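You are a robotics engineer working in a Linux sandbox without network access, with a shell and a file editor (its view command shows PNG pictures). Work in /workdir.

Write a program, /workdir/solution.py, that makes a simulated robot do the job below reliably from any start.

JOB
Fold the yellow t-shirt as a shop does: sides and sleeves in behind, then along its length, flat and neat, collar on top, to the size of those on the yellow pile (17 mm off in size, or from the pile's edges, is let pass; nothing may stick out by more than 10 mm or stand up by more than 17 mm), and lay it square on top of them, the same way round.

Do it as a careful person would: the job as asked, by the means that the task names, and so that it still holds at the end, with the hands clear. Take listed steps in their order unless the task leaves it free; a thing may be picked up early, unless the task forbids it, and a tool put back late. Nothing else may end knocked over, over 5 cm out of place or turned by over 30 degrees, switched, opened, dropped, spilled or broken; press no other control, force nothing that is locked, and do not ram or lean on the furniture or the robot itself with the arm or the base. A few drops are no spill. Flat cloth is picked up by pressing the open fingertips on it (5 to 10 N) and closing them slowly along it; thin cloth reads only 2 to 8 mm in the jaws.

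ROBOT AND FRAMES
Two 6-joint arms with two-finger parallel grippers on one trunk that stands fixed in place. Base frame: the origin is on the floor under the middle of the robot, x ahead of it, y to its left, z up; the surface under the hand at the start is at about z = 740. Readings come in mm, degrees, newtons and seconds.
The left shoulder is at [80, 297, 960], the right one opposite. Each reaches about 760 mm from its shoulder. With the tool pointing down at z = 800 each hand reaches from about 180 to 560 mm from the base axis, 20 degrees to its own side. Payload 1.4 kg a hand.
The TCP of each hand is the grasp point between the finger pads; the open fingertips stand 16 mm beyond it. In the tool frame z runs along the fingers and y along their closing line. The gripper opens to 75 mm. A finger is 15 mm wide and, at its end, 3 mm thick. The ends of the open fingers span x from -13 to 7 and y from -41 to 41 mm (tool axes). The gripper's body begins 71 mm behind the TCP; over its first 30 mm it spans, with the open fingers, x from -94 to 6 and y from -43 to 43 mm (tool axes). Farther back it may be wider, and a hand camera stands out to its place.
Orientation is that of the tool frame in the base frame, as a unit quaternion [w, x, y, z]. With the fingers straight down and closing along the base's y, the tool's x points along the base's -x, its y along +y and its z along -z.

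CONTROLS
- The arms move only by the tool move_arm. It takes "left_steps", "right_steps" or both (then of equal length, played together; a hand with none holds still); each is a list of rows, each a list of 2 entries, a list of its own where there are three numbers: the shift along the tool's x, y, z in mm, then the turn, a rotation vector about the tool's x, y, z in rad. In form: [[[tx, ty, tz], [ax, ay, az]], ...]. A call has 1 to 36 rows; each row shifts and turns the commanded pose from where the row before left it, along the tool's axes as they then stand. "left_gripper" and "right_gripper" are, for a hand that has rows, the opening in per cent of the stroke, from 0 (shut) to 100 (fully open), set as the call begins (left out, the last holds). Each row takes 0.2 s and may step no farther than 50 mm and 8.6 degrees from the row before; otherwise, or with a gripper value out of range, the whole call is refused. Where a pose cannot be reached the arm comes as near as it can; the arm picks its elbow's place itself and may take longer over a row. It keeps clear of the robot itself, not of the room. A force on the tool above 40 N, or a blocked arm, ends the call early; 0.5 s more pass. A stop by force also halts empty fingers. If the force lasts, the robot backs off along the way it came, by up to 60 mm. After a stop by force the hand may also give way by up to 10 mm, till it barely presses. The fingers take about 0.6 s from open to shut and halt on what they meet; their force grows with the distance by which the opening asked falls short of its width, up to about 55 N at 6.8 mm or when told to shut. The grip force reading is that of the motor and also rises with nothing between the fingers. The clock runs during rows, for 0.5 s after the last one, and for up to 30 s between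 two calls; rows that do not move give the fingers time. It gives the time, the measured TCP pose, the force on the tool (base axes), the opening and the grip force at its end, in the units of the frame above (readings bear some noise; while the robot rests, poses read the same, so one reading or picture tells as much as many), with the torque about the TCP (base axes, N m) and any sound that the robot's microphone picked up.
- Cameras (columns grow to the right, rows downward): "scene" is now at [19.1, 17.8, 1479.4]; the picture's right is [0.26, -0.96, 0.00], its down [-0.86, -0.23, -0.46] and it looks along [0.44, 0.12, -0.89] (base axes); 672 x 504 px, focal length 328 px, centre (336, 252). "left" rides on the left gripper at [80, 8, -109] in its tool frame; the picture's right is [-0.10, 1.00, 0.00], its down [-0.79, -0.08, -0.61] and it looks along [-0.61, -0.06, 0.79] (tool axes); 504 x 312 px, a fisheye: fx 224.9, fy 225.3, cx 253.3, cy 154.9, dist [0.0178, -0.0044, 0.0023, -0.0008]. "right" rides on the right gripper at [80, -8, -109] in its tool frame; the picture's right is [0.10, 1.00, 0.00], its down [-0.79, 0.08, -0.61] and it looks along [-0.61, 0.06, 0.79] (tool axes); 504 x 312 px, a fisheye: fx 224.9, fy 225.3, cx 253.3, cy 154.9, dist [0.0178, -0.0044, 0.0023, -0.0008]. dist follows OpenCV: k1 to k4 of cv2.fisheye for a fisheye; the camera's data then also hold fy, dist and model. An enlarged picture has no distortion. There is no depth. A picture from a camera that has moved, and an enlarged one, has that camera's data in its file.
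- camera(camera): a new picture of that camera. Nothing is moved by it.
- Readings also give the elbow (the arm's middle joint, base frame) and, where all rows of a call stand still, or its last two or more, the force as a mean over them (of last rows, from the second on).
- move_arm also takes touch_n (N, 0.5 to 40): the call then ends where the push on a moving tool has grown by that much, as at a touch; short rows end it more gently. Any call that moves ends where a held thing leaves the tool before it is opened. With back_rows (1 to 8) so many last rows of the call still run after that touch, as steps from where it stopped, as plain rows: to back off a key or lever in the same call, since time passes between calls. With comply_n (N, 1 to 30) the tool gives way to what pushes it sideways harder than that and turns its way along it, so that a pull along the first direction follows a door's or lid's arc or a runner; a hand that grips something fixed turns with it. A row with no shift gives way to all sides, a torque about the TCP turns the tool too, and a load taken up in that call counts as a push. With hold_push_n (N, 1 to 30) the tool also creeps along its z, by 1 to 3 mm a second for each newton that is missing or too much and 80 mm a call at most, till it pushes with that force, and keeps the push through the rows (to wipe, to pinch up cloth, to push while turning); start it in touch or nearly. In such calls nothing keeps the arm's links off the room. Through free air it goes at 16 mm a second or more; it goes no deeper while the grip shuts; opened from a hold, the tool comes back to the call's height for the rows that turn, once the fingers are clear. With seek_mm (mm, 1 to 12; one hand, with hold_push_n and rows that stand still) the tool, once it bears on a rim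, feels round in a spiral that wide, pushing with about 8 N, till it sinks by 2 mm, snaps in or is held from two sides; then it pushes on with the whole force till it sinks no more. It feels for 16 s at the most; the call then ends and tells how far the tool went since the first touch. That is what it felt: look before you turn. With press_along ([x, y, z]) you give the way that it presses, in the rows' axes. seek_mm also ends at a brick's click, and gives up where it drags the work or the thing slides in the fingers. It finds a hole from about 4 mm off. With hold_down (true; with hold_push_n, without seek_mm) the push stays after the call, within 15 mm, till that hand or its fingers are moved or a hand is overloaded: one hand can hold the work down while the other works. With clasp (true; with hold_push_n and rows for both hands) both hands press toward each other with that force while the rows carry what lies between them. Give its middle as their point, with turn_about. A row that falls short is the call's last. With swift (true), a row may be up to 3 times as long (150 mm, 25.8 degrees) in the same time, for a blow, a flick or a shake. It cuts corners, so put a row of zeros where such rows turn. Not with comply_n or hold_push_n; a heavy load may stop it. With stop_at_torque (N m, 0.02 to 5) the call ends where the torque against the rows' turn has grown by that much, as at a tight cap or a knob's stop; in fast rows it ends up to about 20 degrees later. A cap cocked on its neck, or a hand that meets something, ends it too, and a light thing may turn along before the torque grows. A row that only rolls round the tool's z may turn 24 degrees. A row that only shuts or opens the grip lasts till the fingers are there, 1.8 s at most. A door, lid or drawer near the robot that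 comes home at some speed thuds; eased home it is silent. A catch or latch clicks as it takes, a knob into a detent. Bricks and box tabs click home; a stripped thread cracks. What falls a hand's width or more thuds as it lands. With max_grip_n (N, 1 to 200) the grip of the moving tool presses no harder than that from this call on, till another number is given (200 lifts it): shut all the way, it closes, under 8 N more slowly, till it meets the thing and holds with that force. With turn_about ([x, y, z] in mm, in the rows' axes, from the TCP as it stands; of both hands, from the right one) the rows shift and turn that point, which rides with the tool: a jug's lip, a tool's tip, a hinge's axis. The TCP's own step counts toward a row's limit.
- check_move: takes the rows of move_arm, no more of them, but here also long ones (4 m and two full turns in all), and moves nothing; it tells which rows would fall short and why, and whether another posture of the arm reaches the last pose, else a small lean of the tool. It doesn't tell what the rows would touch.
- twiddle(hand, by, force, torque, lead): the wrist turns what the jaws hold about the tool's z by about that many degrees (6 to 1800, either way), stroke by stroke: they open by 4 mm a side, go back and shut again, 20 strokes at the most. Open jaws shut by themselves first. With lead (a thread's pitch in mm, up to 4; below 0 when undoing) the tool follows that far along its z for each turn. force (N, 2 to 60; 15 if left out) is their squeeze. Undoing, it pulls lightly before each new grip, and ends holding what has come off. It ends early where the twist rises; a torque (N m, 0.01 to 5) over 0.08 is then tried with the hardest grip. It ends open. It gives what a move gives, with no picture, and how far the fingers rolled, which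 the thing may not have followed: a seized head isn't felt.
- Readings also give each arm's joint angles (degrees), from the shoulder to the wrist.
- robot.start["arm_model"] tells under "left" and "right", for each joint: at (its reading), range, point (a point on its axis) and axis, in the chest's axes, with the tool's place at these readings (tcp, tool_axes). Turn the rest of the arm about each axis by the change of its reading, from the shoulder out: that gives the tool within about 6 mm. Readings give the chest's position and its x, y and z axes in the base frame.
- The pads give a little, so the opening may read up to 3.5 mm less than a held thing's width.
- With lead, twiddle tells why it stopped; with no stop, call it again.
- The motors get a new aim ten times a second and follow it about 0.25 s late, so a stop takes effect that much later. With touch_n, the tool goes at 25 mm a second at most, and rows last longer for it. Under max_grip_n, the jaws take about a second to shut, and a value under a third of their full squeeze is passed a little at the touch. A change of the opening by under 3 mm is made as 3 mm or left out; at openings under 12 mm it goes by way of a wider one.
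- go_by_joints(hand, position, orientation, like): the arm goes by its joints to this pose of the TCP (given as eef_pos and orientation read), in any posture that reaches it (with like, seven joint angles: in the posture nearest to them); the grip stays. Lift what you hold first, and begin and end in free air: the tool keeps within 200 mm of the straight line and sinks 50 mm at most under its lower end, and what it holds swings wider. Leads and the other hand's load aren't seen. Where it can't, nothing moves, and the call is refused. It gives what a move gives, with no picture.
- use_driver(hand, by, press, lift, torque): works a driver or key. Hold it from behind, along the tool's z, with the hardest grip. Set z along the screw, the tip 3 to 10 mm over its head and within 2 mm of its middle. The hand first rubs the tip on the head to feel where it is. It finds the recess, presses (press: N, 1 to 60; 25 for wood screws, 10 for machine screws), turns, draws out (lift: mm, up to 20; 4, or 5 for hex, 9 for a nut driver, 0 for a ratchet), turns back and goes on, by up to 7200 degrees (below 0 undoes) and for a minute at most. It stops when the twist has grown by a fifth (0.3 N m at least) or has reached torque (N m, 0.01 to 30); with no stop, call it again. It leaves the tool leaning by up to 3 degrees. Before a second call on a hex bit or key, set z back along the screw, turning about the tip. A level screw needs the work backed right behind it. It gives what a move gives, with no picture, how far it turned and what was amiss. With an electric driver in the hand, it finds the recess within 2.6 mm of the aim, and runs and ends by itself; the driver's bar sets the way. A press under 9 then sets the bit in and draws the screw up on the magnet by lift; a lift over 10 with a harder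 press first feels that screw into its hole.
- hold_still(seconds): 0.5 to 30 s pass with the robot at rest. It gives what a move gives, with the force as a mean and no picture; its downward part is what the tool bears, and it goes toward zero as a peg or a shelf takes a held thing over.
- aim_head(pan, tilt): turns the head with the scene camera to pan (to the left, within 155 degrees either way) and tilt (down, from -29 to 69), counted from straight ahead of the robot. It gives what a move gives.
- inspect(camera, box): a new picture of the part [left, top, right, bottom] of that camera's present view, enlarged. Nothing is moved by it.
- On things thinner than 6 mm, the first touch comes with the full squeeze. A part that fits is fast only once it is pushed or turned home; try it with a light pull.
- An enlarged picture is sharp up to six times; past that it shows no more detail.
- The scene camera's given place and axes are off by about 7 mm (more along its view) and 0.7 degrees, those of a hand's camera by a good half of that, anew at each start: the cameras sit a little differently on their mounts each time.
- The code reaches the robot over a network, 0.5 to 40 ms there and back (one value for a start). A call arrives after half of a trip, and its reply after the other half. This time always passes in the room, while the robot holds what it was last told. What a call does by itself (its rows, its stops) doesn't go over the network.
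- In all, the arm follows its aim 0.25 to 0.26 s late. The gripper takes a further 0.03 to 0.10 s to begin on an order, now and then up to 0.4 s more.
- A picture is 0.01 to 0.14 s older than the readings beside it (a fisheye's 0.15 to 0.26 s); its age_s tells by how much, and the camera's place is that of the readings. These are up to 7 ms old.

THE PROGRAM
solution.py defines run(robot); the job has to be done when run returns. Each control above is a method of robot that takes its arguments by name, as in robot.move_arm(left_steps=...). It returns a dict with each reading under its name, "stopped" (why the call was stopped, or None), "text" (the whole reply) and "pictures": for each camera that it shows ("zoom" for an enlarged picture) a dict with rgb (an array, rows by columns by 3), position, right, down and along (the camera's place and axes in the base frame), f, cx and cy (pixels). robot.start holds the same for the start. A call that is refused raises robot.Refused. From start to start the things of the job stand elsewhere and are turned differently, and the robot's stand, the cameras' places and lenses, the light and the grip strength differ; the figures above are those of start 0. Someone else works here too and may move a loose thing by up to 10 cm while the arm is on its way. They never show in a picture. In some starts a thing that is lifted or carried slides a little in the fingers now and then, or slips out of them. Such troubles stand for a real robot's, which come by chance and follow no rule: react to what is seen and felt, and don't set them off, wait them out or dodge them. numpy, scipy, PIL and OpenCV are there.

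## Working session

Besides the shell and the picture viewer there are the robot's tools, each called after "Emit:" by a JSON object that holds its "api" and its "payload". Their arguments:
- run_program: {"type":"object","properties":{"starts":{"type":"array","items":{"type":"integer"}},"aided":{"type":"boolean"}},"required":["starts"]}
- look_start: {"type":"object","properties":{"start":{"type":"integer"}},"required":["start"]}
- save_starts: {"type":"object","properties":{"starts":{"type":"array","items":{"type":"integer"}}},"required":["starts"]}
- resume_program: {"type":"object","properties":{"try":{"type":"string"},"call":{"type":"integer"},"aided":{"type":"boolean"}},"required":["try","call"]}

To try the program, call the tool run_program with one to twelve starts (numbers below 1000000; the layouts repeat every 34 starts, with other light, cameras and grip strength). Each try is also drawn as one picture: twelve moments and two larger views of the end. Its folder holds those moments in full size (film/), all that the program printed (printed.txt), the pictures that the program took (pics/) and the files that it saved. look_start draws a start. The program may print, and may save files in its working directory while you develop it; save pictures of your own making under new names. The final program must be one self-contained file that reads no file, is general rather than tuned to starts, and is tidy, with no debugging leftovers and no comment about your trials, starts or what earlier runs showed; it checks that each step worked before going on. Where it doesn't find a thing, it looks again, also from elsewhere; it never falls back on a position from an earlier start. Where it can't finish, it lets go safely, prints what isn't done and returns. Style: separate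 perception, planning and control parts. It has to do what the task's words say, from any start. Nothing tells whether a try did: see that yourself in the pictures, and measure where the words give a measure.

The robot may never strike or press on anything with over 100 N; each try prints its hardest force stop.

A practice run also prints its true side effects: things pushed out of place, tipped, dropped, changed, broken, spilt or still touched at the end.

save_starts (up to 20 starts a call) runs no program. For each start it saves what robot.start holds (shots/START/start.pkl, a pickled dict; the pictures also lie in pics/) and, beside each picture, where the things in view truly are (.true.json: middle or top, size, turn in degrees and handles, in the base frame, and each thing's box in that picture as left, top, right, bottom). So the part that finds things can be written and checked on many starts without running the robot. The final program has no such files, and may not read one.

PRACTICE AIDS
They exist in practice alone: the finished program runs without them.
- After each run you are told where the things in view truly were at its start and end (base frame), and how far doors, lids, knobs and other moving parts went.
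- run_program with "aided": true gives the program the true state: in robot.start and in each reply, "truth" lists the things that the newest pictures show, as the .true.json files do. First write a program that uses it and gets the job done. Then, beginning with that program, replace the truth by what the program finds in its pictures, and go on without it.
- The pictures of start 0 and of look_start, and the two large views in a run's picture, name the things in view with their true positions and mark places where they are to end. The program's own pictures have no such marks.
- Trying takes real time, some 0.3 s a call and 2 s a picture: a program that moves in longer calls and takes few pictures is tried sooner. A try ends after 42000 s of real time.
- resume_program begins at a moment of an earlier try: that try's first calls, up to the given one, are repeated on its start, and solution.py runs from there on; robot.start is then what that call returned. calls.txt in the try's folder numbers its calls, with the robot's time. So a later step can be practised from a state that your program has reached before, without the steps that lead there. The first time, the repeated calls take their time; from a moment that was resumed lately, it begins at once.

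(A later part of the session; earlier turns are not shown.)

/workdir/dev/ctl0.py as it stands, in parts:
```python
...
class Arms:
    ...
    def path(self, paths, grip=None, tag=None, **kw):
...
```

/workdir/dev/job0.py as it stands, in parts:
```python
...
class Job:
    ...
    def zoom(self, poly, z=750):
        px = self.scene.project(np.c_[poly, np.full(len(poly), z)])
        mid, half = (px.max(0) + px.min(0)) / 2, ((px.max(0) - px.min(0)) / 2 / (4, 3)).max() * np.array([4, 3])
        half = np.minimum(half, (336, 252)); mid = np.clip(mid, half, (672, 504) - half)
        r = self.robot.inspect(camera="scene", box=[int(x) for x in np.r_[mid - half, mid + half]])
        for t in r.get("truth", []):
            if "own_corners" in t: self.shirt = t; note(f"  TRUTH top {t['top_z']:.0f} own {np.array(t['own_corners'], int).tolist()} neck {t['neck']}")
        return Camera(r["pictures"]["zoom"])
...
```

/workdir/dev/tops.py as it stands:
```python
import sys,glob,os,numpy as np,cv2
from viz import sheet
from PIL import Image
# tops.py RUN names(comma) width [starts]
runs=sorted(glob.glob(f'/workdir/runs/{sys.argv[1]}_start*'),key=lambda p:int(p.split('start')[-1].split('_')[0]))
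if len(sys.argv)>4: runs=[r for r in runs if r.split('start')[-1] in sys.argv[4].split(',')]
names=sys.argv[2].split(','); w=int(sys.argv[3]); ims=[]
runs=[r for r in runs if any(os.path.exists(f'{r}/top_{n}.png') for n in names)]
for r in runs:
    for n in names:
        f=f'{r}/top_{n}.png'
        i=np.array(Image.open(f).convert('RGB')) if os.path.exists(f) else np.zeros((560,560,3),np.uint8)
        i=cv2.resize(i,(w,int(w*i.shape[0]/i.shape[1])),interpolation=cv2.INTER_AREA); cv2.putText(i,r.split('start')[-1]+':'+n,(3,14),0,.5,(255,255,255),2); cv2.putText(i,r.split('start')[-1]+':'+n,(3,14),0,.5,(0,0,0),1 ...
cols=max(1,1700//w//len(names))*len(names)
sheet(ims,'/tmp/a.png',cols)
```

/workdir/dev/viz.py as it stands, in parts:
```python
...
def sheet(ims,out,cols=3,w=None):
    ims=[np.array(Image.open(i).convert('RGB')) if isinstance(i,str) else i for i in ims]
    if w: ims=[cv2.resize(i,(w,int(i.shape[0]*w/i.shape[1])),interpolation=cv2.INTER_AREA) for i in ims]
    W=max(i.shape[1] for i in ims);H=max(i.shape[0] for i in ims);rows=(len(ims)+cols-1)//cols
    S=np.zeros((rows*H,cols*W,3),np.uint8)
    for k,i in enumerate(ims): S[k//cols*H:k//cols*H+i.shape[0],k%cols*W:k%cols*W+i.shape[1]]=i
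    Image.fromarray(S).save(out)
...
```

Emit:
{"api": "run_program", "payload": {"starts": [0,61,85,115,162,190,209,256,296,316,342,404], "aided": true}}

```text
start 0: the program ran to its end; ended at 90 s after 42 calls; force stops 0; side effects: none; picture: runs/010_start0/film.png
truly, at the start (base frame, mm): yellow t-shirt middle [487.0, 161.0, 742.0], its own corners (two of the hem, then the upper outer ends) [[270.0, 345.0, 742.0], [243.0, 13.0, 742.0], [581.0, -100.0, 743.0], [621.0, 403.0, 743.0]], the middle of its top edge [689.0, 145.0, 742.0], 100% lying open; folded yellow t-shirt middle [367.0, -370.0, 771.0], turned -70.0 degrees; folded yellow t-shirt middle [375.0, -361.0, 750.0], turned -72.0 degrees
truly, at the end (base frame, mm): yellow t-shirt middle [502.0, 147.0, 748.0], its own corners (two of the hem, then the upper outer ends) [[544.0, -83.0, 758.0], [389.0, -53.0, 742.0], [463.0, 246.0, 760.0], [455.0, 253.0, 758.0]], the middle of its top edge [531.0, 339.0, 742.0], 49% lying open; folded yellow t-shirt middle [367.0, -370.0, 771.0], turned -70.0 degrees; folded yellow t-shirt middle [375.0, -361.0, 750.0], turned -72.0 degrees

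start 61: the program ran to its end; ended at 87 s after 41 calls; force stops 0; side effects: none; picture: runs/010_start61/film.png
truly, at the start (base frame, mm): yellow t-shirt middle [541.0, -84.0, 742.0], its own corners (two of the hem, then the upper outer ends) [[292.0, 55.0, 742.0], [330.0, -276.0, 742.0], [683.0, -322.0, 743.0], [627.0, 179.0, 743.0]], the middle of its top edge [743.0, -62.0, 742.0], 100% lying open; folded yellow t-shirt middle [406.0, -446.0, 771.0], turned -90.0 degrees; folded yellow t-shirt middle [416.0, -443.0, 750.0], turned -92.0 degrees
truly, at the end (base frame, mm): yellow t-shirt middle [492.0, 136.0, 749.0], its own corners (two of the hem, then the upper outer ends) [[518.0, -76.0, 754.0], [419.0, -69.0, 742.0], [477.0, 223.0, 759.0], [443.0, 258.0, 760.0]], the middle of its top edge [497.0, 324.0, 742.0], 44% lying open; folded yellow t-shirt middle [406.0, -446.0, 771.0], turned -90.0 degrees; folded yellow t-shirt middle [416.0, -443.0, 750.0], turned -92.0 degrees

start 85: the program ran to its end; ended at 104 s after 54 calls; force stops 0; side effects: none; picture: runs/010_start85/film.png
truly, at the start (base frame, mm): yellow t-shirt middle [470.0, -78.0, 742.0], its own corners (two of the hem, then the upper outer ends) [[292.0, 145.0, 742.0], [202.0, -176.0, 742.0], [513.0, -352.0, 743.0], [648.0, 135.0, 743.0]], the middle of its top edge [665.0, -132.0, 742.0], 100% lying open; folded yellow t-shirt middle [371.0, -486.0, 771.0], turned -62.0 degrees; folded yellow t-shirt middle [377.0, -481.0, 750.0], turned -65.0 degrees
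truly, at the end (base frame, mm): yellow t-shirt middle [332.0, 127.0, 748.0], its own corners (two of the hem, then the upper outer ends) [[364.0, -108.0, 747.0], [322.0, -82.0, 747.0], [401.0, 247.0, 759.0], [327.0, 226.0, 754.0]], the middle of its top edge [360.0, 320.0, 742.0], 43% lying open; folded yellow t-shirt middle [371.0, -486.0, 771.0], turned -62.0 degrees; folded yellow t-shirt middle [377.0, -481.0, 750.0], turned -65.0 degrees

start 115: the program ran to its end; ended at 85 s after 40 calls; force stops 0; side effects: none; picture: runs/010_start115/film.png
truly, at the start (base frame, mm): yellow t-shirt middle [472.0, 158.0, 742.0], its own corners (two of the hem, then the upper outer ends) [[190.0, 202.0, 742.0], [340.0, -95.0, 742.0], [688.0, -15.0, 743.0], [459.0, 435.0, 743.0]], the middle of its top edge [652.0, 250.0, 742.0], 100% lying open; folded yellow t-shirt middle [319.0, -362.0, 771.0], turned -92.0 degrees; folded yellow t-shirt middle [329.0, -361.0, 750.0], turned -95.0 degrees
truly, at the end (base frame, mm): yellow t-shirt middle [326.0, 113.0, 751.0], its own corners (two of the hem, then the upper outer ends) [[415.0, -92.0, 742.0], [321.0, -97.0, 746.0], [361.0, 236.0, 757.0], [324.0, 235.0, 764.0]], the middle of its top edge [352.0, 296.0, 742.0], 42% lying open; folded yellow t-shirt middle [319.0, -362.0, 771.0], turned -92.0 degrees; folded yellow t-shirt middle [329.0, -361.0, 750.0], turned -95.0 degrees

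start 162: the program ran to its end; ended at 90 s after 42 calls; force stops 0; side effects: none; picture: runs/010_start162/film.png
truly, at the start (base frame, mm): yellow t-shirt middle [425.0, 43.0, 742.0], its own corners (two of the hem, then the upper outer ends) [[193.0, 208.0, 742.0], [194.0, -125.0, 742.0], [541.0, -209.0, 743.0], [539.0, 296.0, 743.0]], the middle of its top edge [628.0, 44.0, 742.0], 100% lying open; folded yellow t-shirt middle [308.0, -332.0, 771.0], turned -76.0 degrees; folded yellow t-shirt middle [318.0, -320.0, 750.0], turned -79.0 degrees
truly, at the end (base frame, mm): yellow t-shirt middle [521.0, 151.0, 749.0], its own corners (two of the hem, then the upper outer ends) [[584.0, -74.0, 756.0], [446.0, -41.0, 754.0], [525.0, 247.0, 760.0], [463.0, 264.0, 749.0]], the middle of its top edge [513.0, 344.0, 742.0], 44% lying open; folded yellow t-shirt middle [308.0, -332.0, 771.0], turned -76.0 degrees; folded yellow t-shirt middle [318.0, -320.0, 750.0], turned -79.0 degrees

start 190: the program ran to its end; ended at 100 s after 51 calls; force stops 0; side effects: none; picture: runs/010_start190/film.png
truly, at the start (base frame, mm): yellow t-shirt middle [522.0, 41.0, 742.0], its own corners (two of the hem, then the upper outer ends) [[256.0, 145.0, 742.0], [339.0, -178.0, 742.0], [695.0, -176.0, 743.0], [571.0, 313.0, 743.0]], the middle of its top edge [719.0, 91.0, 742.0], 100% lying open; folded yellow t-shirt middle [526.0, -349.0, 771.0], turned -106.0 degrees
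truly, at the end (base frame, mm): yellow t-shirt middle [498.0, 150.0, 747.0], its own corners (two of the hem, then the upper outer ends) [[548.0, -66.0, 748.0], [451.0, -40.0, 753.0], [341.0, 249.0, 741.0], [426.0, 251.0, 755.0]], the middle of its top edge [537.0, 337.0, 742.0], 57% lying open

start 209: the program ran to its end; ended at 104 s after 53 calls; force stops 0; side effects: none; picture: runs/010_start209/film.png
truly, at the start (base frame, mm): yellow t-shirt middle [453.0, -51.0, 742.0], its own corners (two of the hem, then the upper outer ends) [[182.0, 38.0, 742.0], [282.0, -280.0, 742.0], [637.0, -257.0, 742.0], [486.0, 224.0, 743.0]], the middle of its top edge [646.0, 10.0, 742.0], 100% lying open; folded yellow t-shirt middle [370.0, -526.0, 771.0], turned -108.0 degrees; folded yellow t-shirt middle [379.0, -524.0, 750.0], turned -110.0 degrees
truly, at the end (base frame, mm): yellow t-shirt middle [331.0, 131.0, 749.0], its own corners (two of the hem, then the upper outer ends) [[356.0, -110.0, 756.0], [332.0, -79.0, 746.0], [406.0, 262.0, 752.0], [351.0, 214.0, 774.0]], the middle of its top edge [368.0, 319.0, 742.0], 42% lying open; folded yellow t-shirt middle [370.0, -526.0, 771.0], turned -108.0 degrees; folded yellow t-shirt middle [379.0, -524.0, 750.0], turned -110.0 degrees

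start 256: the program ran to its end; ended at 100 s after 50 calls; force stops 0; side effects: none; picture: runs/010_start256/film.png
truly, at the start (base frame, mm): yellow t-shirt middle [503.0, 82.0, 742.0], its own corners (two of the hem, then the upper outer ends) [[324.0, 305.0, 742.0], [235.0, -16.0, 742.0], [546.0, -191.0, 743.0], [681.0, 295.0, 743.0]], the middle of its top edge [698.0, 28.0, 742.0], 100% lying open; folded yellow t-shirt middle [396.0, -285.0, 771.0], turned -86.0 degrees; folded yellow t-shirt middle [408.0, -278.0, 750.0], turned -88.0 degrees
truly, at the end (base frame, mm): yellow t-shirt middle [329.0, 139.0, 751.0], its own corners (two of the hem, then the upper outer ends) [[386.0, -93.0, 758.0], [359.0, -62.0, 746.0], [367.0, 270.0, 756.0], [332.0, 220.0, 757.0]], the middle of its top edge [360.0, 326.0, 742.0], 40% lying open

start 296: the program ran to its end; ended at 90 s after 40 calls; force stops 0; side effects: none; picture: runs/010_start296/film.png
truly, at the start (base frame, mm): yellow t-shirt middle [518.0, 116.0, 742.0], its own corners (two of the hem, then the upper outer ends) [[264.0, 246.0, 742.0], [314.0, -84.0, 742.0], [670.0, -116.0, 743.0], [593.0, 383.0, 743.0]], the middle of its top edge [719.0, 147.0, 742.0], 100% lying open; folded yellow t-shirt middle [535.0, -418.0, 771.0], turned -115.0 degrees
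truly, at the end (base frame, mm): yellow t-shirt middle [503.0, 148.0, 749.0], its own corners (two of the hem, then the upper outer ends) [[552.0, -84.0, 745.0], [408.0, -48.0, 750.0], [510.0, 236.0, 753.0], [443.0, 252.0, 751.0]], the middle of its top edge [511.0, 342.0, 742.0], 49% lying open

start 316: the program ran to its end; ended at 113 s after 70 calls; force stops 0; side effects: none; picture: runs/010_start316/film.png
truly, at the start (base frame, mm): yellow t-shirt middle [444.0, 75.0, 742.0], its own corners (two of the hem, then the upper outer ends) [[222.0, 253.0, 742.0], [204.0, -79.0, 742.0], [545.0, -183.0, 743.0], [572.0, 321.0, 743.0]], the middle of its top edge [647.0, 64.0, 742.0], 100% lying open; folded yellow t-shirt middle [317.0, -292.0, 771.0], turned -60.0 degrees; folded yellow t-shirt middle [323.0, -287.0, 750.0], turned -63.0 degrees
truly, at the end (base frame, mm): yellow t-shirt middle [415.0, -16.0, 754.0], its own corners (two of the hem, then the upper outer ends) [[329.0, -46.0, 776.0], [532.0, -71.0, 743.0], [392.0, -61.0, 763.0], [240.0, 81.0, 741.0]], the middle of its top edge [390.0, -80.0, 747.0], 33% lying open; folded yellow t-shirt middle [317.0, -292.0, 771.0], turned -60.0 degrees; folded yellow t-shirt middle [323.0, -287.0, 750.0], turned -63.0 degrees

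start 342: the program ran to its end; ended at 107 s after 53 calls; force stops 0; side effects: none; picture: runs/010_start342/film.png
truly, at the start (base frame, mm): yellow t-shirt middle [530.0, 106.0, 742.0], its own corners (two of the hem, then the upper outer ends) [[266.0, 215.0, 742.0], [343.0, -109.0, 742.0], [700.0, -113.0, 743.0], [584.0, 378.0, 743.0]], the middle of its top edge [727.0, 153.0, 742.0], 100% lying open; folded yellow t-shirt middle [404.0, -302.0, 771.0], turned -103.0 degrees; folded yellow t-shirt middle [414.0, -303.0, 750.0], turned -106.0 degrees
truly, at the end (base frame, mm): yellow t-shirt middle [327.0, 143.0, 747.0], its own corners (two of the hem, then the upper outer ends) [[403.0, -100.0, 742.0], [349.0, -64.0, 747.0], [400.0, 290.0, 749.0], [294.0, 231.0, 755.0]], the middle of its top edge [313.0, 332.0, 742.0], 50% lying open; folded yellow t-shirt middle [404.0, -302.0, 771.0], turned -103.0 degrees

start 404: the program ran to its end; ended at 99 s after 52 calls; force stops 0; side effects: none; picture: runs/010_start404/film.png
truly, at the start (base frame, mm): yellow t-shirt middle [510.0, 132.0, 742.0], its own corners (two of the hem, then the upper outer ends) [[265.0, 277.0, 742.0], [294.0, -54.0, 742.0], [646.0, -110.0, 743.0], [602.0, 393.0, 743.0]], the middle of its top edge [712.0, 149.0, 742.0], 100% lying open; folded yellow t-shirt middle [484.0, -344.0, 771.0], turned -110.0 degrees; folded yellow t-shirt middle [493.0, -341.0, 750.0], turned -113.0 degrees
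truly, at the end (base frame, mm): yellow t-shirt middle [396.0, 159.0, 748.0], its own corners (two of the hem, then the upper outer ends) [[396.0, -38.0, 747.0], [364.0, -51.0, 748.0], [424.0, 263.0, 773.0], [512.0, 234.0, 741.0]], the middle of its top edge [372.0, 338.0, 742.0], 61% lying open
```

```bash
cd /workdir/dev; python3 tops.py 010 1,2,3 280; cd ../runs; for s in 0 61 85 115 162 190 209 256 296 316 342 404; do echo "== $s"; grep -E "after|STOP|SHORT|MISS|hard" 010_start$s/log.txt | cut -c1-190; done
```

```text
== 0
after0 shift [-0.6  9.8] -0.2 share 0.59
after1 shift [ -2. -22.] -3.7 share 0.48 edge [-39. -72. -67. -63. -62. -58. -58. -57. -60. -63.]
after2 shift [14.  24.9] 0.7 left [ 67. 104.  91.  89.  87.  81.  79.  77.  78.  74.] right [-100.  -95.  -91.  -89.  -85.  -80.  -79.  -77.  -81.  -80.] collar 422.0
== 61
after0 shift [8.4 9.6] -3.1 share 0.58
after1 shift [-10.8 -44.3] 1.5 share 0.45 edge [ 65. -72. -72. -68. -65. -65. -67. -66. -70. -74.]
after2 shift [ 7.  19.4] 0.0 left [ 51. 100.  87.  80.  70.  71.  72.  73.  72.  70.] right [-86. -89. -84. -81. -77. -77. -74. -72. -70. -70.] collar 422.0
== 85
after0 shift [-3.3 11.5] -2.7 share 0.59
after1 shift [-16.   25.9] -1.4 share 0.45 edge [-33.  95.  89.  79.  82.  86.  87.  89.  93.  93.]
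  MISSED ['right']
  MISSED ['right']
  MISSED ['right']
after2 shift [21.  17.8] -2.1 left [79. 81. 73. 70. 71. 72. 72. 73. 72. 69.] right [-77. -74. -73. -72. -72. -71. -73. -72. -72. -73.] collar 424.0
== 115
after0 shift [2.7 3.7] -0.3 share 0.82
after1 shift [-3.4 83. ] -7.8 share 0.65 edge [60. 58. 58. 62. 66. 74. 78. 83. 90. 93.]
after2 shift [ -1.4 -31.6] 5.4 left [83. 85. 81. 77. 75. 76. 74. 72. 70. 68.] right [ -87. -112.  -91.  -68.  -65.  -69.  -70.  -72.  -74.  -79.] collar 435.0
== 162
after0 shift [-38.4  -8.3] -4.7 share 0.61
after1 shift [26.  25.5] -7.7 share 0.74 edge [  11. -119. -109. -101. -101.  -98.  -94.  -91.  -93.  -89.]
after2 shift [  7.8 -36.3] 5.6 left [73. 74. 79. 80. 79. 79. 76. 72. 67. 61.] right [-93. -84. -82. -78. -78. -72. -69. -73. -75. -74.] collar 428.0
== 190
after0 shift [-14.5  12.6] -2.7 share 0.54
after1 shift [ 28.7 -29.2] 0.0 share 0.61 edge [-95. -94. -94. -91. -89. -88. -89. -92. -97. -92.]
  MISSED ['left']
  MISSED ['left']
  MISSED ['left']
after2 shift [ -4.2 -25.5] 11.3 left [ 76.  83.  88.  85.  86.  83. 126. 143. 142.  93.] right [ -75.  -83.  -89.  -94. -100. -107. -114. -126. -139.  -83.] collar 430.0
== 209
after0 shift [-12.8   8.4] -0.5 share 0.65
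after1 shift [-9.6 32. ] -1.9 share 0.64 edge [73. 94. 88. 88. 89. 86. 88. 89. 92. 98.]
  MISSED ['right']
  MISSED ['right']
  MISSED ['right']
after2 shift [13.  12.2] -3.2 left [70. 77. 71. 74. 76. 71. 72. 70. 72. 74.] right [-80. -76. -74. -71. -71. -74. -73. -72. -70. -69.] collar 429.0
== 256
after0 shift [-22.3  -2.4] -3.2 share 0.65
after1 shift [-9.  41.7] -3.7 share 0.51 edge [51. 92. 92. 93. 93. 93. 94. 94. 94. 92.]
  MISSED ['left', 'right']
  MISSED ['right']
  MISSED ['right']
after2 shift [14.  21.4] -0.9 left [71. 71. 72. 72. 71. 73. 70. 68. 68. 64.] right [-97. -89. -73. -70. -68. -70. -69. -70. -70. -67.] collar 427.0
== 296
after0 shift [-12.9  -7.5] -3.1 share 0.70
after1 shift [16.8  3. ] -2.8 share 0.72 edge [-97. -96. -91. -86. -87. -89. -89. -90. -94. -92.]
after2 shift [8.  3.9] -1.6 left [104. 102.  90.  89.  84.  79.  81.  80.  76.  72.] right [-102.  -98.  -92.  -84.  -85.  -84.  -80.  -78.  -80.  -74.] collar 424.0
== 316
  STOP stopped in row 7 (right hand): the held thing left the tool; the commanded pose is now the measured one
after0 shift [-55.3 -24. ] -10.7 share 0.27
  MISSED ['left']
  MISSED ['left']
  MISSED ['left']
after1 shift [-10.7 -21.3] 18.3 share 0.33 edge [ -84. -109.  -55.    0.   69.   56.   43.   30.   16.    0.]
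  hard goal miss 63 gap 140 l [200. 134. 721.] q [ 23.  44. 125.  38.  68.  39.]
  MISSED ['left']
  hard goal miss 90 gap 138 l [200. 134. 719.] q [ 23.  44. 126.  36.  68.  41.]
  MISSED ['left']
  hard goal miss 122 gap 144 l [200. 134. 717.] q [ 22.  43. 128.  33.  68.  44.]
  MISSED ['left']
  SHORT ['left '] row 6 (row 6: the arm would meet the robot's body; short by 9.0 mm and 1.0 degrees)
  STOP stopped in row 3 (left hand): the force on the tool changed by as much as was asked; the commanded pose now lies on the row's line, as far along as the tool got
  hard goal miss 27 gap 69 l [189. 133. 809.] q [ 27.  53. 103.  78.  63.  11.] r [395. -97. 822.] q [31. 45. 75. 64. 89. 12.]
  SHORT ['left '] row 4 (row 4: the arm would meet the robot's body; short by 4.0 mm and 3.0 degrees)
  STOP stopped in row 2 (right hand): the force on the tool changed by as much as was asked; the commanded pose now lies on the row's line, as far along as the tool got
after2 shift [9.7 0.8] 40.0 left [ 37.  69.  92.  82.  78.  69.  58.  41.  16. -63.] right [-103.  -99.  -90.  -76.  -59.  -39.  -17.  -32.  -95. -152.] collar 398.0
== 342
after0 shift [-17.3  -7.6] -6.1 share 0.62
after1 shift [ 5.2 31.2] 0.0 share 0.47 edge [36. 97. 93. 88. 90. 93. 91. 91. 91. 97.]
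  MISSED ['right']
  MISSED ['right']
  MISSED ['right']
after2 shift [6.  7.2] -0.4 left [60. 91. 86. 81. 85. 87. 88. 86. 91. 91.] right [-86. -85. -87. -86. -86. -86. -85. -87. -91. -89.] collar 433.0
== 404
after0 shift [-20.2 -14.8] -7.0 share 0.58
after1 shift [20.3  3.8] 0.5 share 0.44 edge [95. 95. 91. 94. 95. 93. 93. 92. 91. 78.]
  MISSED ['left']
  MISSED ['left']
  MISSED ['left']
after2 shift [ 4.1 -5.5] -5.4 left [100. 102. 105. 113. 118. 120. 125. 128. 127. 100.] right [ -53.  -98. -108. -112. -119. -118. -131. -133.  -97.  -34.] collar 415.0
```

View /tmp/a.png

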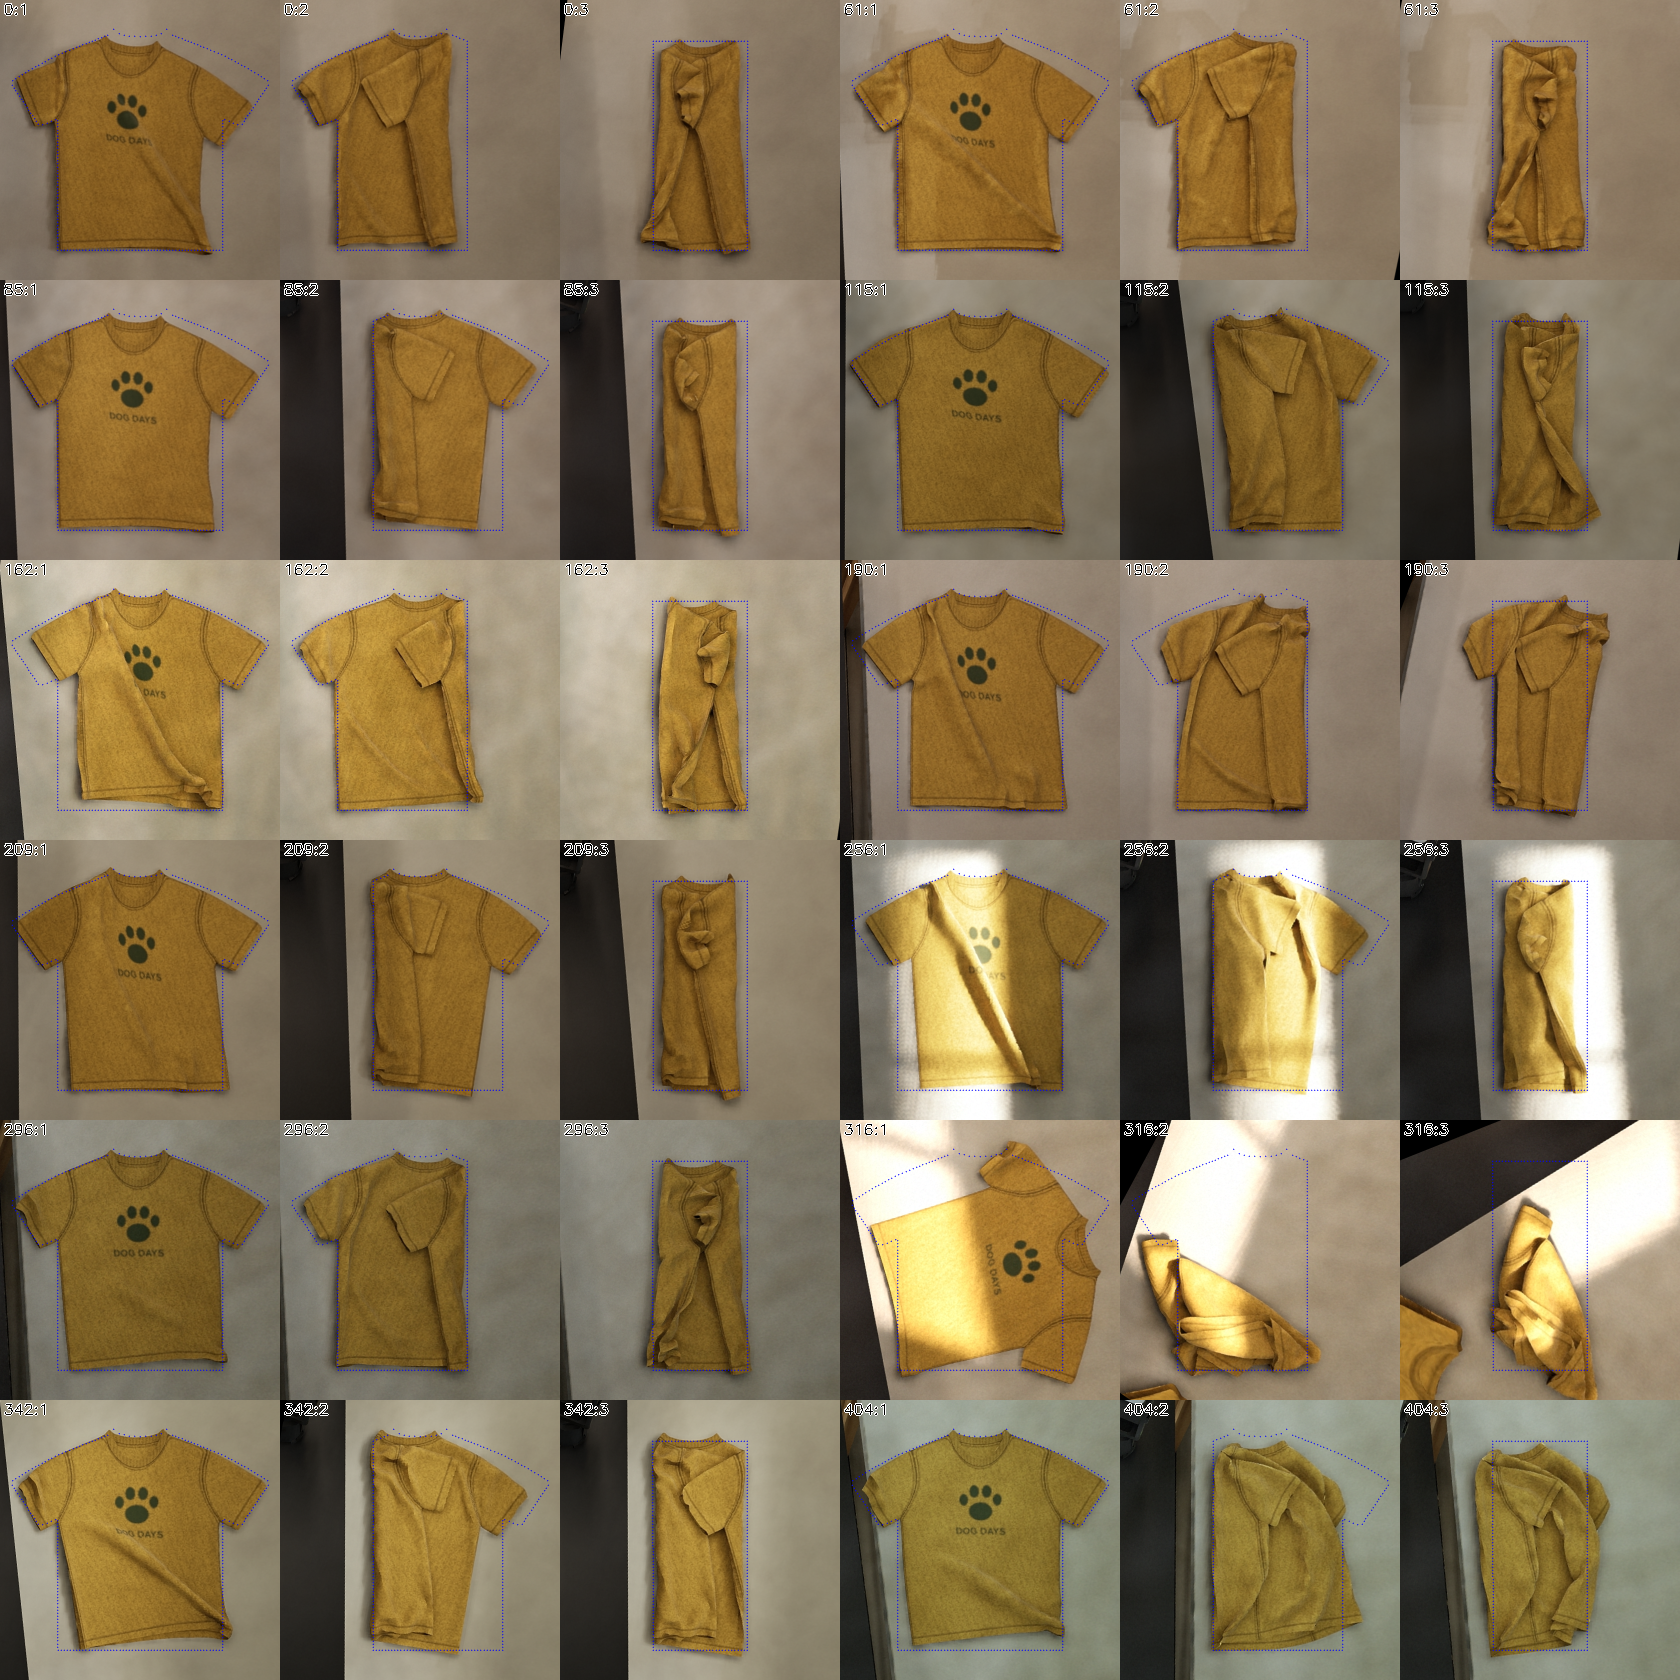

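```bash
cd /workdir/runs; python3 - <<'E'
import re,numpy as np
for s in (0,61,85,115,162,190,209,256,296,342,404):
    T=[eval(re.search(r'own (\[\[.*\]\]) neck (.*)',l).expand(r'(\1,\2)')) for l in open(f'010_start{s}/log.txt') if 'TRUTH' in l]
    tops=[re.search(r'top (\d+)',l)[1] for l in open(f'010_start{s}/log.txt') if 'TRUTH' in l]
    o=''
    for c,n in T[:2]:
        c=np.array(c,float);n=np.array(n); d=lambda a,b:np.linalg.norm(a[:2]-b[:2])
        o+=f" hem {d(c[0],c[1]):.0f} span {d(c[2],c[3]):.0f} len {d((c[0]+c[1])/2,n):.0f} diag {d(c[0],c[2]):.0f} {d(c[1],c[3]):.0f} |"
    print(s,o,tops, 'hang',T[2][0])
E
sed -n 1,60p 010_start0/log.txt | cut -c1-170
```

```text
0  hem 333 span 505 len 434 diag 543 543 | hem 302 span 470 len 420 diag 495 528 | ['748', '763', '1156', '765', '773'] hang [[191, -89, 1111], [216, -80, 905], [244, 255, 830], [186, 246, 980]]
61  hem 333 span 504 len 435 diag 543 543 | hem 300 span 472 len 416 diag 490 515 | ['751', '759', '1149', '772', '782'] hang [[169, -77, 1106], [220, -90, 913], [233, 243, 819], [160, 261, 995]]
85  hem 333 span 505 len 434 diag 544 544 | hem 313 span 488 len 421 diag 510 532 | ['748', '755', '1181', '768', '783'] hang [[608, -110, 916], [667, -84, 1159], [676, 260, 1054], [611, 229, 804]]
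115  hem 333 span 505 len 434 diag 543 543 | hem 303 span 490 len 419 diag 504 528 | ['748', '761', '1155', '770', '785'] hang [[629, -113, 905], [652, -73, 1099], [711, 244, 1025], [594, 219, 804]]
162  hem 333 span 505 len 435 diag 543 544 | hem 267 span 464 len 420 diag 479 517 | ['748', '775', '1166', '767', '774'] hang [[212, -57, 1144], [229, -56, 865], [248, 289, 809], [206, 273, 1027]]
190  hem 333 span 504 len 435 diag 544 543 | hem 309 span 470 len 421 diag 497 521 | ['748', '764', '1168', '770', '773'] hang [[173, -69, 1124], [235, -55, 879], [246, 294, 861], [185, 253, 1012]]
209  hem 333 span 504 len 434 diag 542 544 | hem 310 span 479 len 424 diag 502 532 | ['750', '755', '1170', '766', '783'] hang [[599, -108, 924], [635, -77, 1116], [672, 280, 1068], [595, 227, 793]]
256  hem 333 span 504 len 434 diag 543 544 | hem 286 span 471 len 427 diag 500 523 | ['748', '767', '1165', '777', '784'] hang [[640, -95, 957], [657, -74, 1111], [686, 273, 1023], [641, 232, 821]]
296  hem 334 span 505 len 435 diag 544 544 | hem 312 span 496 len 425 diag 521 527 | ['749', '757', '1149', '765', '774'] hang [[203, -73, 1104], [219, -63, 870], [252, 278, 807], [177, 246, 1007]]
342  hem 333 span 505 len 434 diag 544 543 | hem 285 span 482 len 416 diag 492 516 | ['748', '761', '1171', '762', '762'] hang [[588, -93, 949], [645, -59, 1081], [694, 275, 1057], [601, 236, 812]]
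404  hem 332 span 505 len 434 diag 543 543 | hem 309 span 488 len 420 diag 519 512 | ['748', '762', '1158', '771', '775'] hang [[670, -51, 922], [653, -54, 1076], [723, 286, 1032], [587, 241, 812]]
  TRUTH top 748 own [[270, 345, 742], [243, 13, 742], [581, -100, 743], [621, 403, 743]] neck [689.0, 145.0, 742.0]
shirt [247.7 170.4] -4.3 1.00
  headings left [ 7 23 17  4  2  2  1  1  5 12 30 55 21]
  headings right [227 106  24   4   4   4   4   4   2   4  11  21  32]
  heading {'left': 0, 'right': 40}
  left sees: change [-14.3  -6.2  -5.9] [-0.6  1.3  0.9] share 1.00 n 537 surprise 2
  right sees: change [-0.5 -2.6 -3.5] [-0.5 -2.4  1.9] share 1.00 n 791 surprise 4
  deeper ['left']
[press] t=17.3 real=67 gap=133
    l tip=[629.2 308.7 736.2] e=[ 8.3  0.6 13.6] h/l/t=-0/22/0 F=[-6.8 -0.9  8. ] o=40.1
    r tip=[266.9  35.8 738.2] e=[-2.9 -0.6 10.2] h/l/t=39/-2/0 F=[ 0.  -0.1  8.7] o=40.1
[shut] t=19.5 real=134 gap=132
    l tip=[633.  309.1 736.4] e=[12.   1.  13.8] h/l/t=-1/23/0 F=[-3.  -1.8  7.6] o=3.0
    r tip=[266.8  37.6 738. ] e=[-3.   1.2 10. ] h/l/t=39/-2/1 F=[-0.9  0.7 10.6] o=2.3
  got {'left': array([373.9, 166.9]), 'right': array([  28.9, -131. ])}
[laid] t=24.8 real=280 gap=240
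    l tip=[297.3 293.4 747.9] e=[-5.8  0.5 -2.1] h/l/t=93/19/1 F=[ 2.5  0.4 -1.9] o=2.9
    r tip=[600.5 -52.5 749.2] e=[-0.6 -0.4 -0.8] h/l/t=138/-9/-11 F=[-4.7 -2.6  0.4] o=1.9
  TRUTH top 763 own [[313, -65, 752], [615, -78, 749], [706, 236, 742], [239, 292, 742]] neck [464.0, 349.0, 742.0]
after0 shift [-0.6  9.8] -0.2 share 0.59
  left sees: change [ 0.7 -6.   1.2] [ 0.5 -0.1  1.3] share 0.95 n 784 surprise 11
  right sees: change [ 4.9  2.3 -0.1] [ 0.7 -0.1 -0.7] share 0.86 n 558 surprise 8
  deeper ['right']
[press] t=44.8 real=405 gap=216
    l tip=[375.2 320.9 738.6] e=[-0.8 -0.2 10.6] h/l/t=-91/12/-0 F=[ 0.  -0.7 13.3] o=39.9
    r tip=[373.3 -45.1 736.9] e=[-1.4 -2.3 14. ] h/l/t=90/11/0 F=[-2.5 -1.7 11.4] o=39.7
[shut] t=47.2 real=476 gap=214
    l tip=[379.8 321.9 738.6] e=[ 3.9  0.8 10.6] h/l/t=-91/12/1 F=[-2.  -2.  13.4] o=3.2
    r tip=[378.5 -41.2 736.7] e=[ 3.7  1.7 13.7] h/l/t=90/12/-1 F=[-0.2 -0.6 12.7] o=3.6
  got {'left': array([392.8,  90.1]), 'right': array([29.7, 90.3])}
[top] t=51.7 real=624 gap=252
    l tip=[ 210.6  301.1 1131.4] e=[-5.5 -0.7 -3.6] h/l/t=-78/17/45 F=[ 0.7  1.6 -2. ] o=3.2
    r tip=[ 214.3  -65.5 1136.3] e=[-1.9 -4.1  1.3] h/l/t=83/34/-10 F=[-0.2 -0.5 -2.3] o=3.6
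  TRUTH top 1156 own [[191, -89, 1111], [216, -80, 905], [244, 255, 830], [186, 246, 980]] neck [217.0, 339.0, 1078.0]
[laid] t=57.2 real=825 gap=234
    l tip=[578.7 304.  750.7] e=[-2.4  2.2 -1.3] h/l/t=-89/12/2 F=[-6.7  1.3  1.1] o=3.2
    r tip=[583.1 -61.9 751.1] e=[ 1.9 -0.6 -0.9] h/l/t=89/22/-6 F=[-6.  -2.5  1.3] o=3.6
  TRUTH top 765 own [[542, -84, 758], [361, -71, 743], [305, 263, 741], [431, 265, 751]] neck [546.0, 340.0, 742.0]
after1 shift [ -2. -22.] -3.7 share 0.48 edge [-39. -72. -67. -63. -62. -58. -58. -57. -60. -63.]
  left sees: change [6.1 3.7 1.9] [ 0.6 -0.8 -0.7] share 0.90 n 628 surprise 12
  right sees: change [ 0.6 -6.   1.7] [-0.2  1.2  0.5] share 0.93 n 740 surprise 16
[press] t=75.3 real=940 gap=172
    l tip=[311.9 244.7 741. ] e=[-0.3  2.1 13. ] h/l/t=-3/10/0 F=[-2.4 -0.2 20.4] o=40.1
    r tip=[367.8 -56.6 739.1] e=[-1.4 -2.9 11.1] h/l/t=-4/9/-0 F=[-0.7 -2.6  9.6] o=39.5
[shut] t=77.8 real=1007 gap=168
    l tip=[314.9 251.4 740.7] e=[ 2.7  8.7 12.7] h/l/t=-3/10/3 F=[-3.3  1.  25.7] o=3.6
    r tip=[374.2 -47.5 739.2] e=[ 4.9  6.2 11.2] h/l/t=-4/11/2 F=[-1.5 -0.8 11.7] o=3.0
  got {'left': array([330.9, 219.9]), 'right': array([ 36.5, 141.5])}
[laid] t=81.7 real=1157 gap=167
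    l tip=[471.1 241.2 752.5] e=[-1.9  0.  -0.5] h/l/t=-5/-10/-0 F=[ 2.1 -1.   3.5] o=3.6
    r tip=[401.7 -48.8 754.6] e=[-1.5  0.6  1.6] h/l/t=-4/-11/0 F=[-0.9 -0.4 -0.2] o=3.0
  TRUTH top 773 own [[544, -83, 758], [389, -53, 742], [463, 246, 760], [455, 253, 758]] neck [531.0, 339.0, 742.0]
after2 shift [14.  24.9] 0.7 left [ 67. 104.  91.  89.  87.  81.  79.  77.  78.  74.] right [-100.  -95.  -91.  -89.  -85.  -80.  -79.  -77.  -81.  -80.] collar 422.0
[end] t=89.6 real=1256 gap=465
    l tip=[ 149.2  542.4 1000. ] e=[-0.8  2.4 -0. ] h/l/t=69/12/1 F=[1.1 1.2 2.3] o=39.5
    r tip=[  90.2 -546.9  998.8] e=[ 0.2 -6.9 -1.2] h/l/t=-81/11/-0 F=[ 1.  -1.4  2. ] o=40.1
```

```bash
cd /workdir/dev; python3 - <<'E'
from viz import *
ims=[]
for s in (0,85,296):
    fs=sorted(glob.glob(f'../runs/010_start{s}/pics/*zoom.png')); ims+=fs[1:5]
sheet(ims,'/tmp/a.png',4,w=480)
E
```

```text
(no output)
```

View /tmp/a.png

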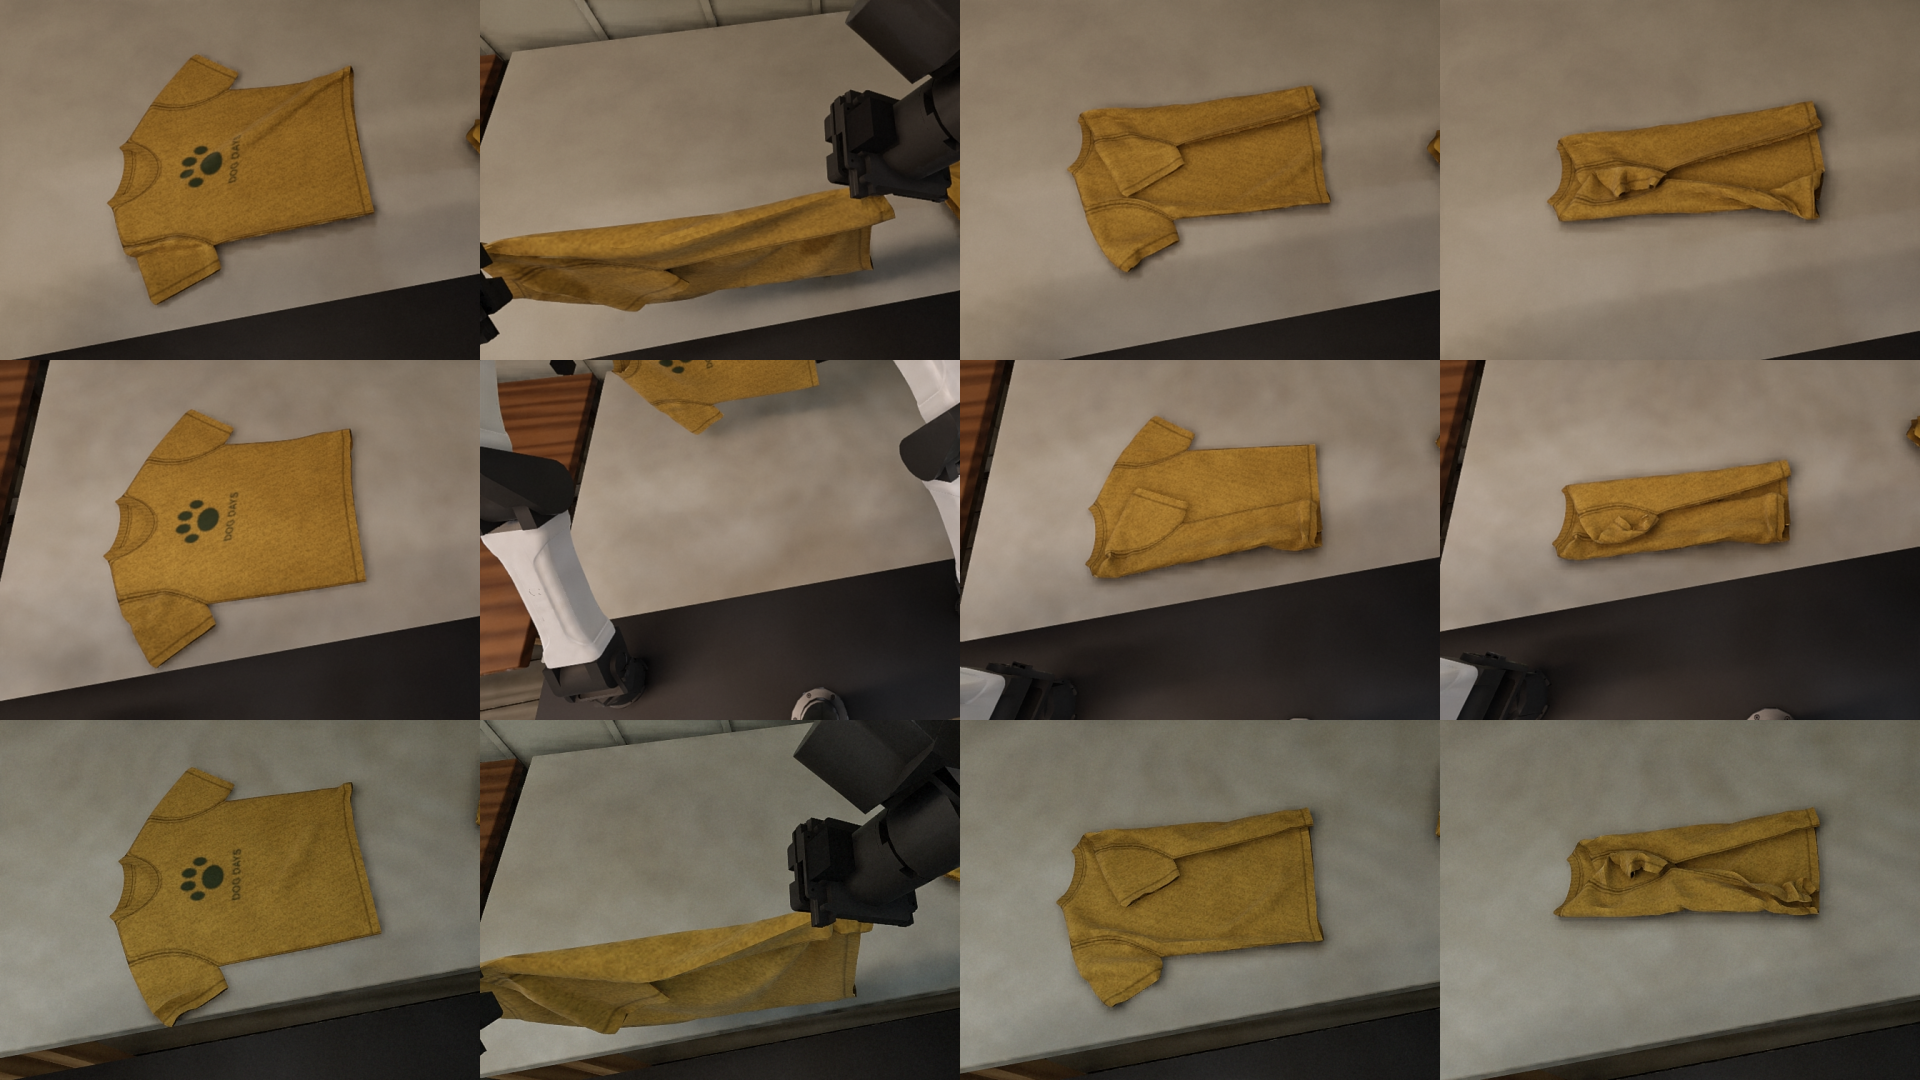

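```bash
cd /workdir/dev; python3 - <<'E'
import cv2,numpy as np
from scipy import ndimage
for s in (0,61,85,115,209,296,404):
    o=''
    for n in '01':
        im=cv2.imread(f'../runs/010_start{s}/top_{n}.png').astype(float); g=cv2.GaussianBlur(im[...,2],(0,0),1)
        w=g[120:260,200:360]; m=w<0.62*np.median(w); l,k=ndimage.label(m); a=ndimage.sum(m,l,range(1,k+1)); idx=np.argsort(-a)[:5]+1
        c=np.array(ndimage.center_of_mass(m,l,idx)); pad=c[0]; toes=c[1:][np.argsort(c[1:,1])]
        o+=f" toes span {np.linalg.norm(toes[0]-toes[3]):.1f} pad-toe {np.linalg.norm(toes[1:3].mean(0)-pad):.1f} pad u {500-120-pad[0]:.0f} v {80-pad[1]:.0f}|"
    print(s,o)
E
python3 - <<'E'
import sys; sys.path.insert(0,'/workdir/dev')
from viz import *
ims=[f'/workdir/runs/010_start{s}/top_{n}.png' for s,n in ((85,0),(85,1),(85,2),(85,3),(342,3),(296,2))]
sheet(ims,'/tmp/a.png',3)
E
```

```text
0  toes span 67.6 pad-toe 42.1 pad u 273 v 0| toes span 61.6 pad-toe 39.9 pad u 260 v 26|
61  toes span 69.4 pad-toe 43.5 pad u 273 v 0| toes span 64.3 pad-toe 42.3 pad u 258 v 19|
85  toes span 67.9 pad-toe 42.0 pad u 273 v 0| toes span 66.0 pad-toe 40.8 pad u 264 v 16|
115  toes span 70.8 pad-toe 44.8 pad u 264 v -5| toes span 70.6 pad-toe 41.1 pad u 267 v 10|
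209  toes span 69.3 pad-toe 43.3 pad u 273 v 0| toes span 58.1 pad-toe 42.4 pad u 273 v 5|
296  toes span 68.0 pad-toe 42.3 pad u 273 v 0| toes span 67.3 pad-toe 40.7 pad u 275 v 4|
404  toes span 67.3 pad-toe 42.1 pad u 272 v 0| toes span 66.9 pad-toe 39.9 pad u 278 v -1|
```

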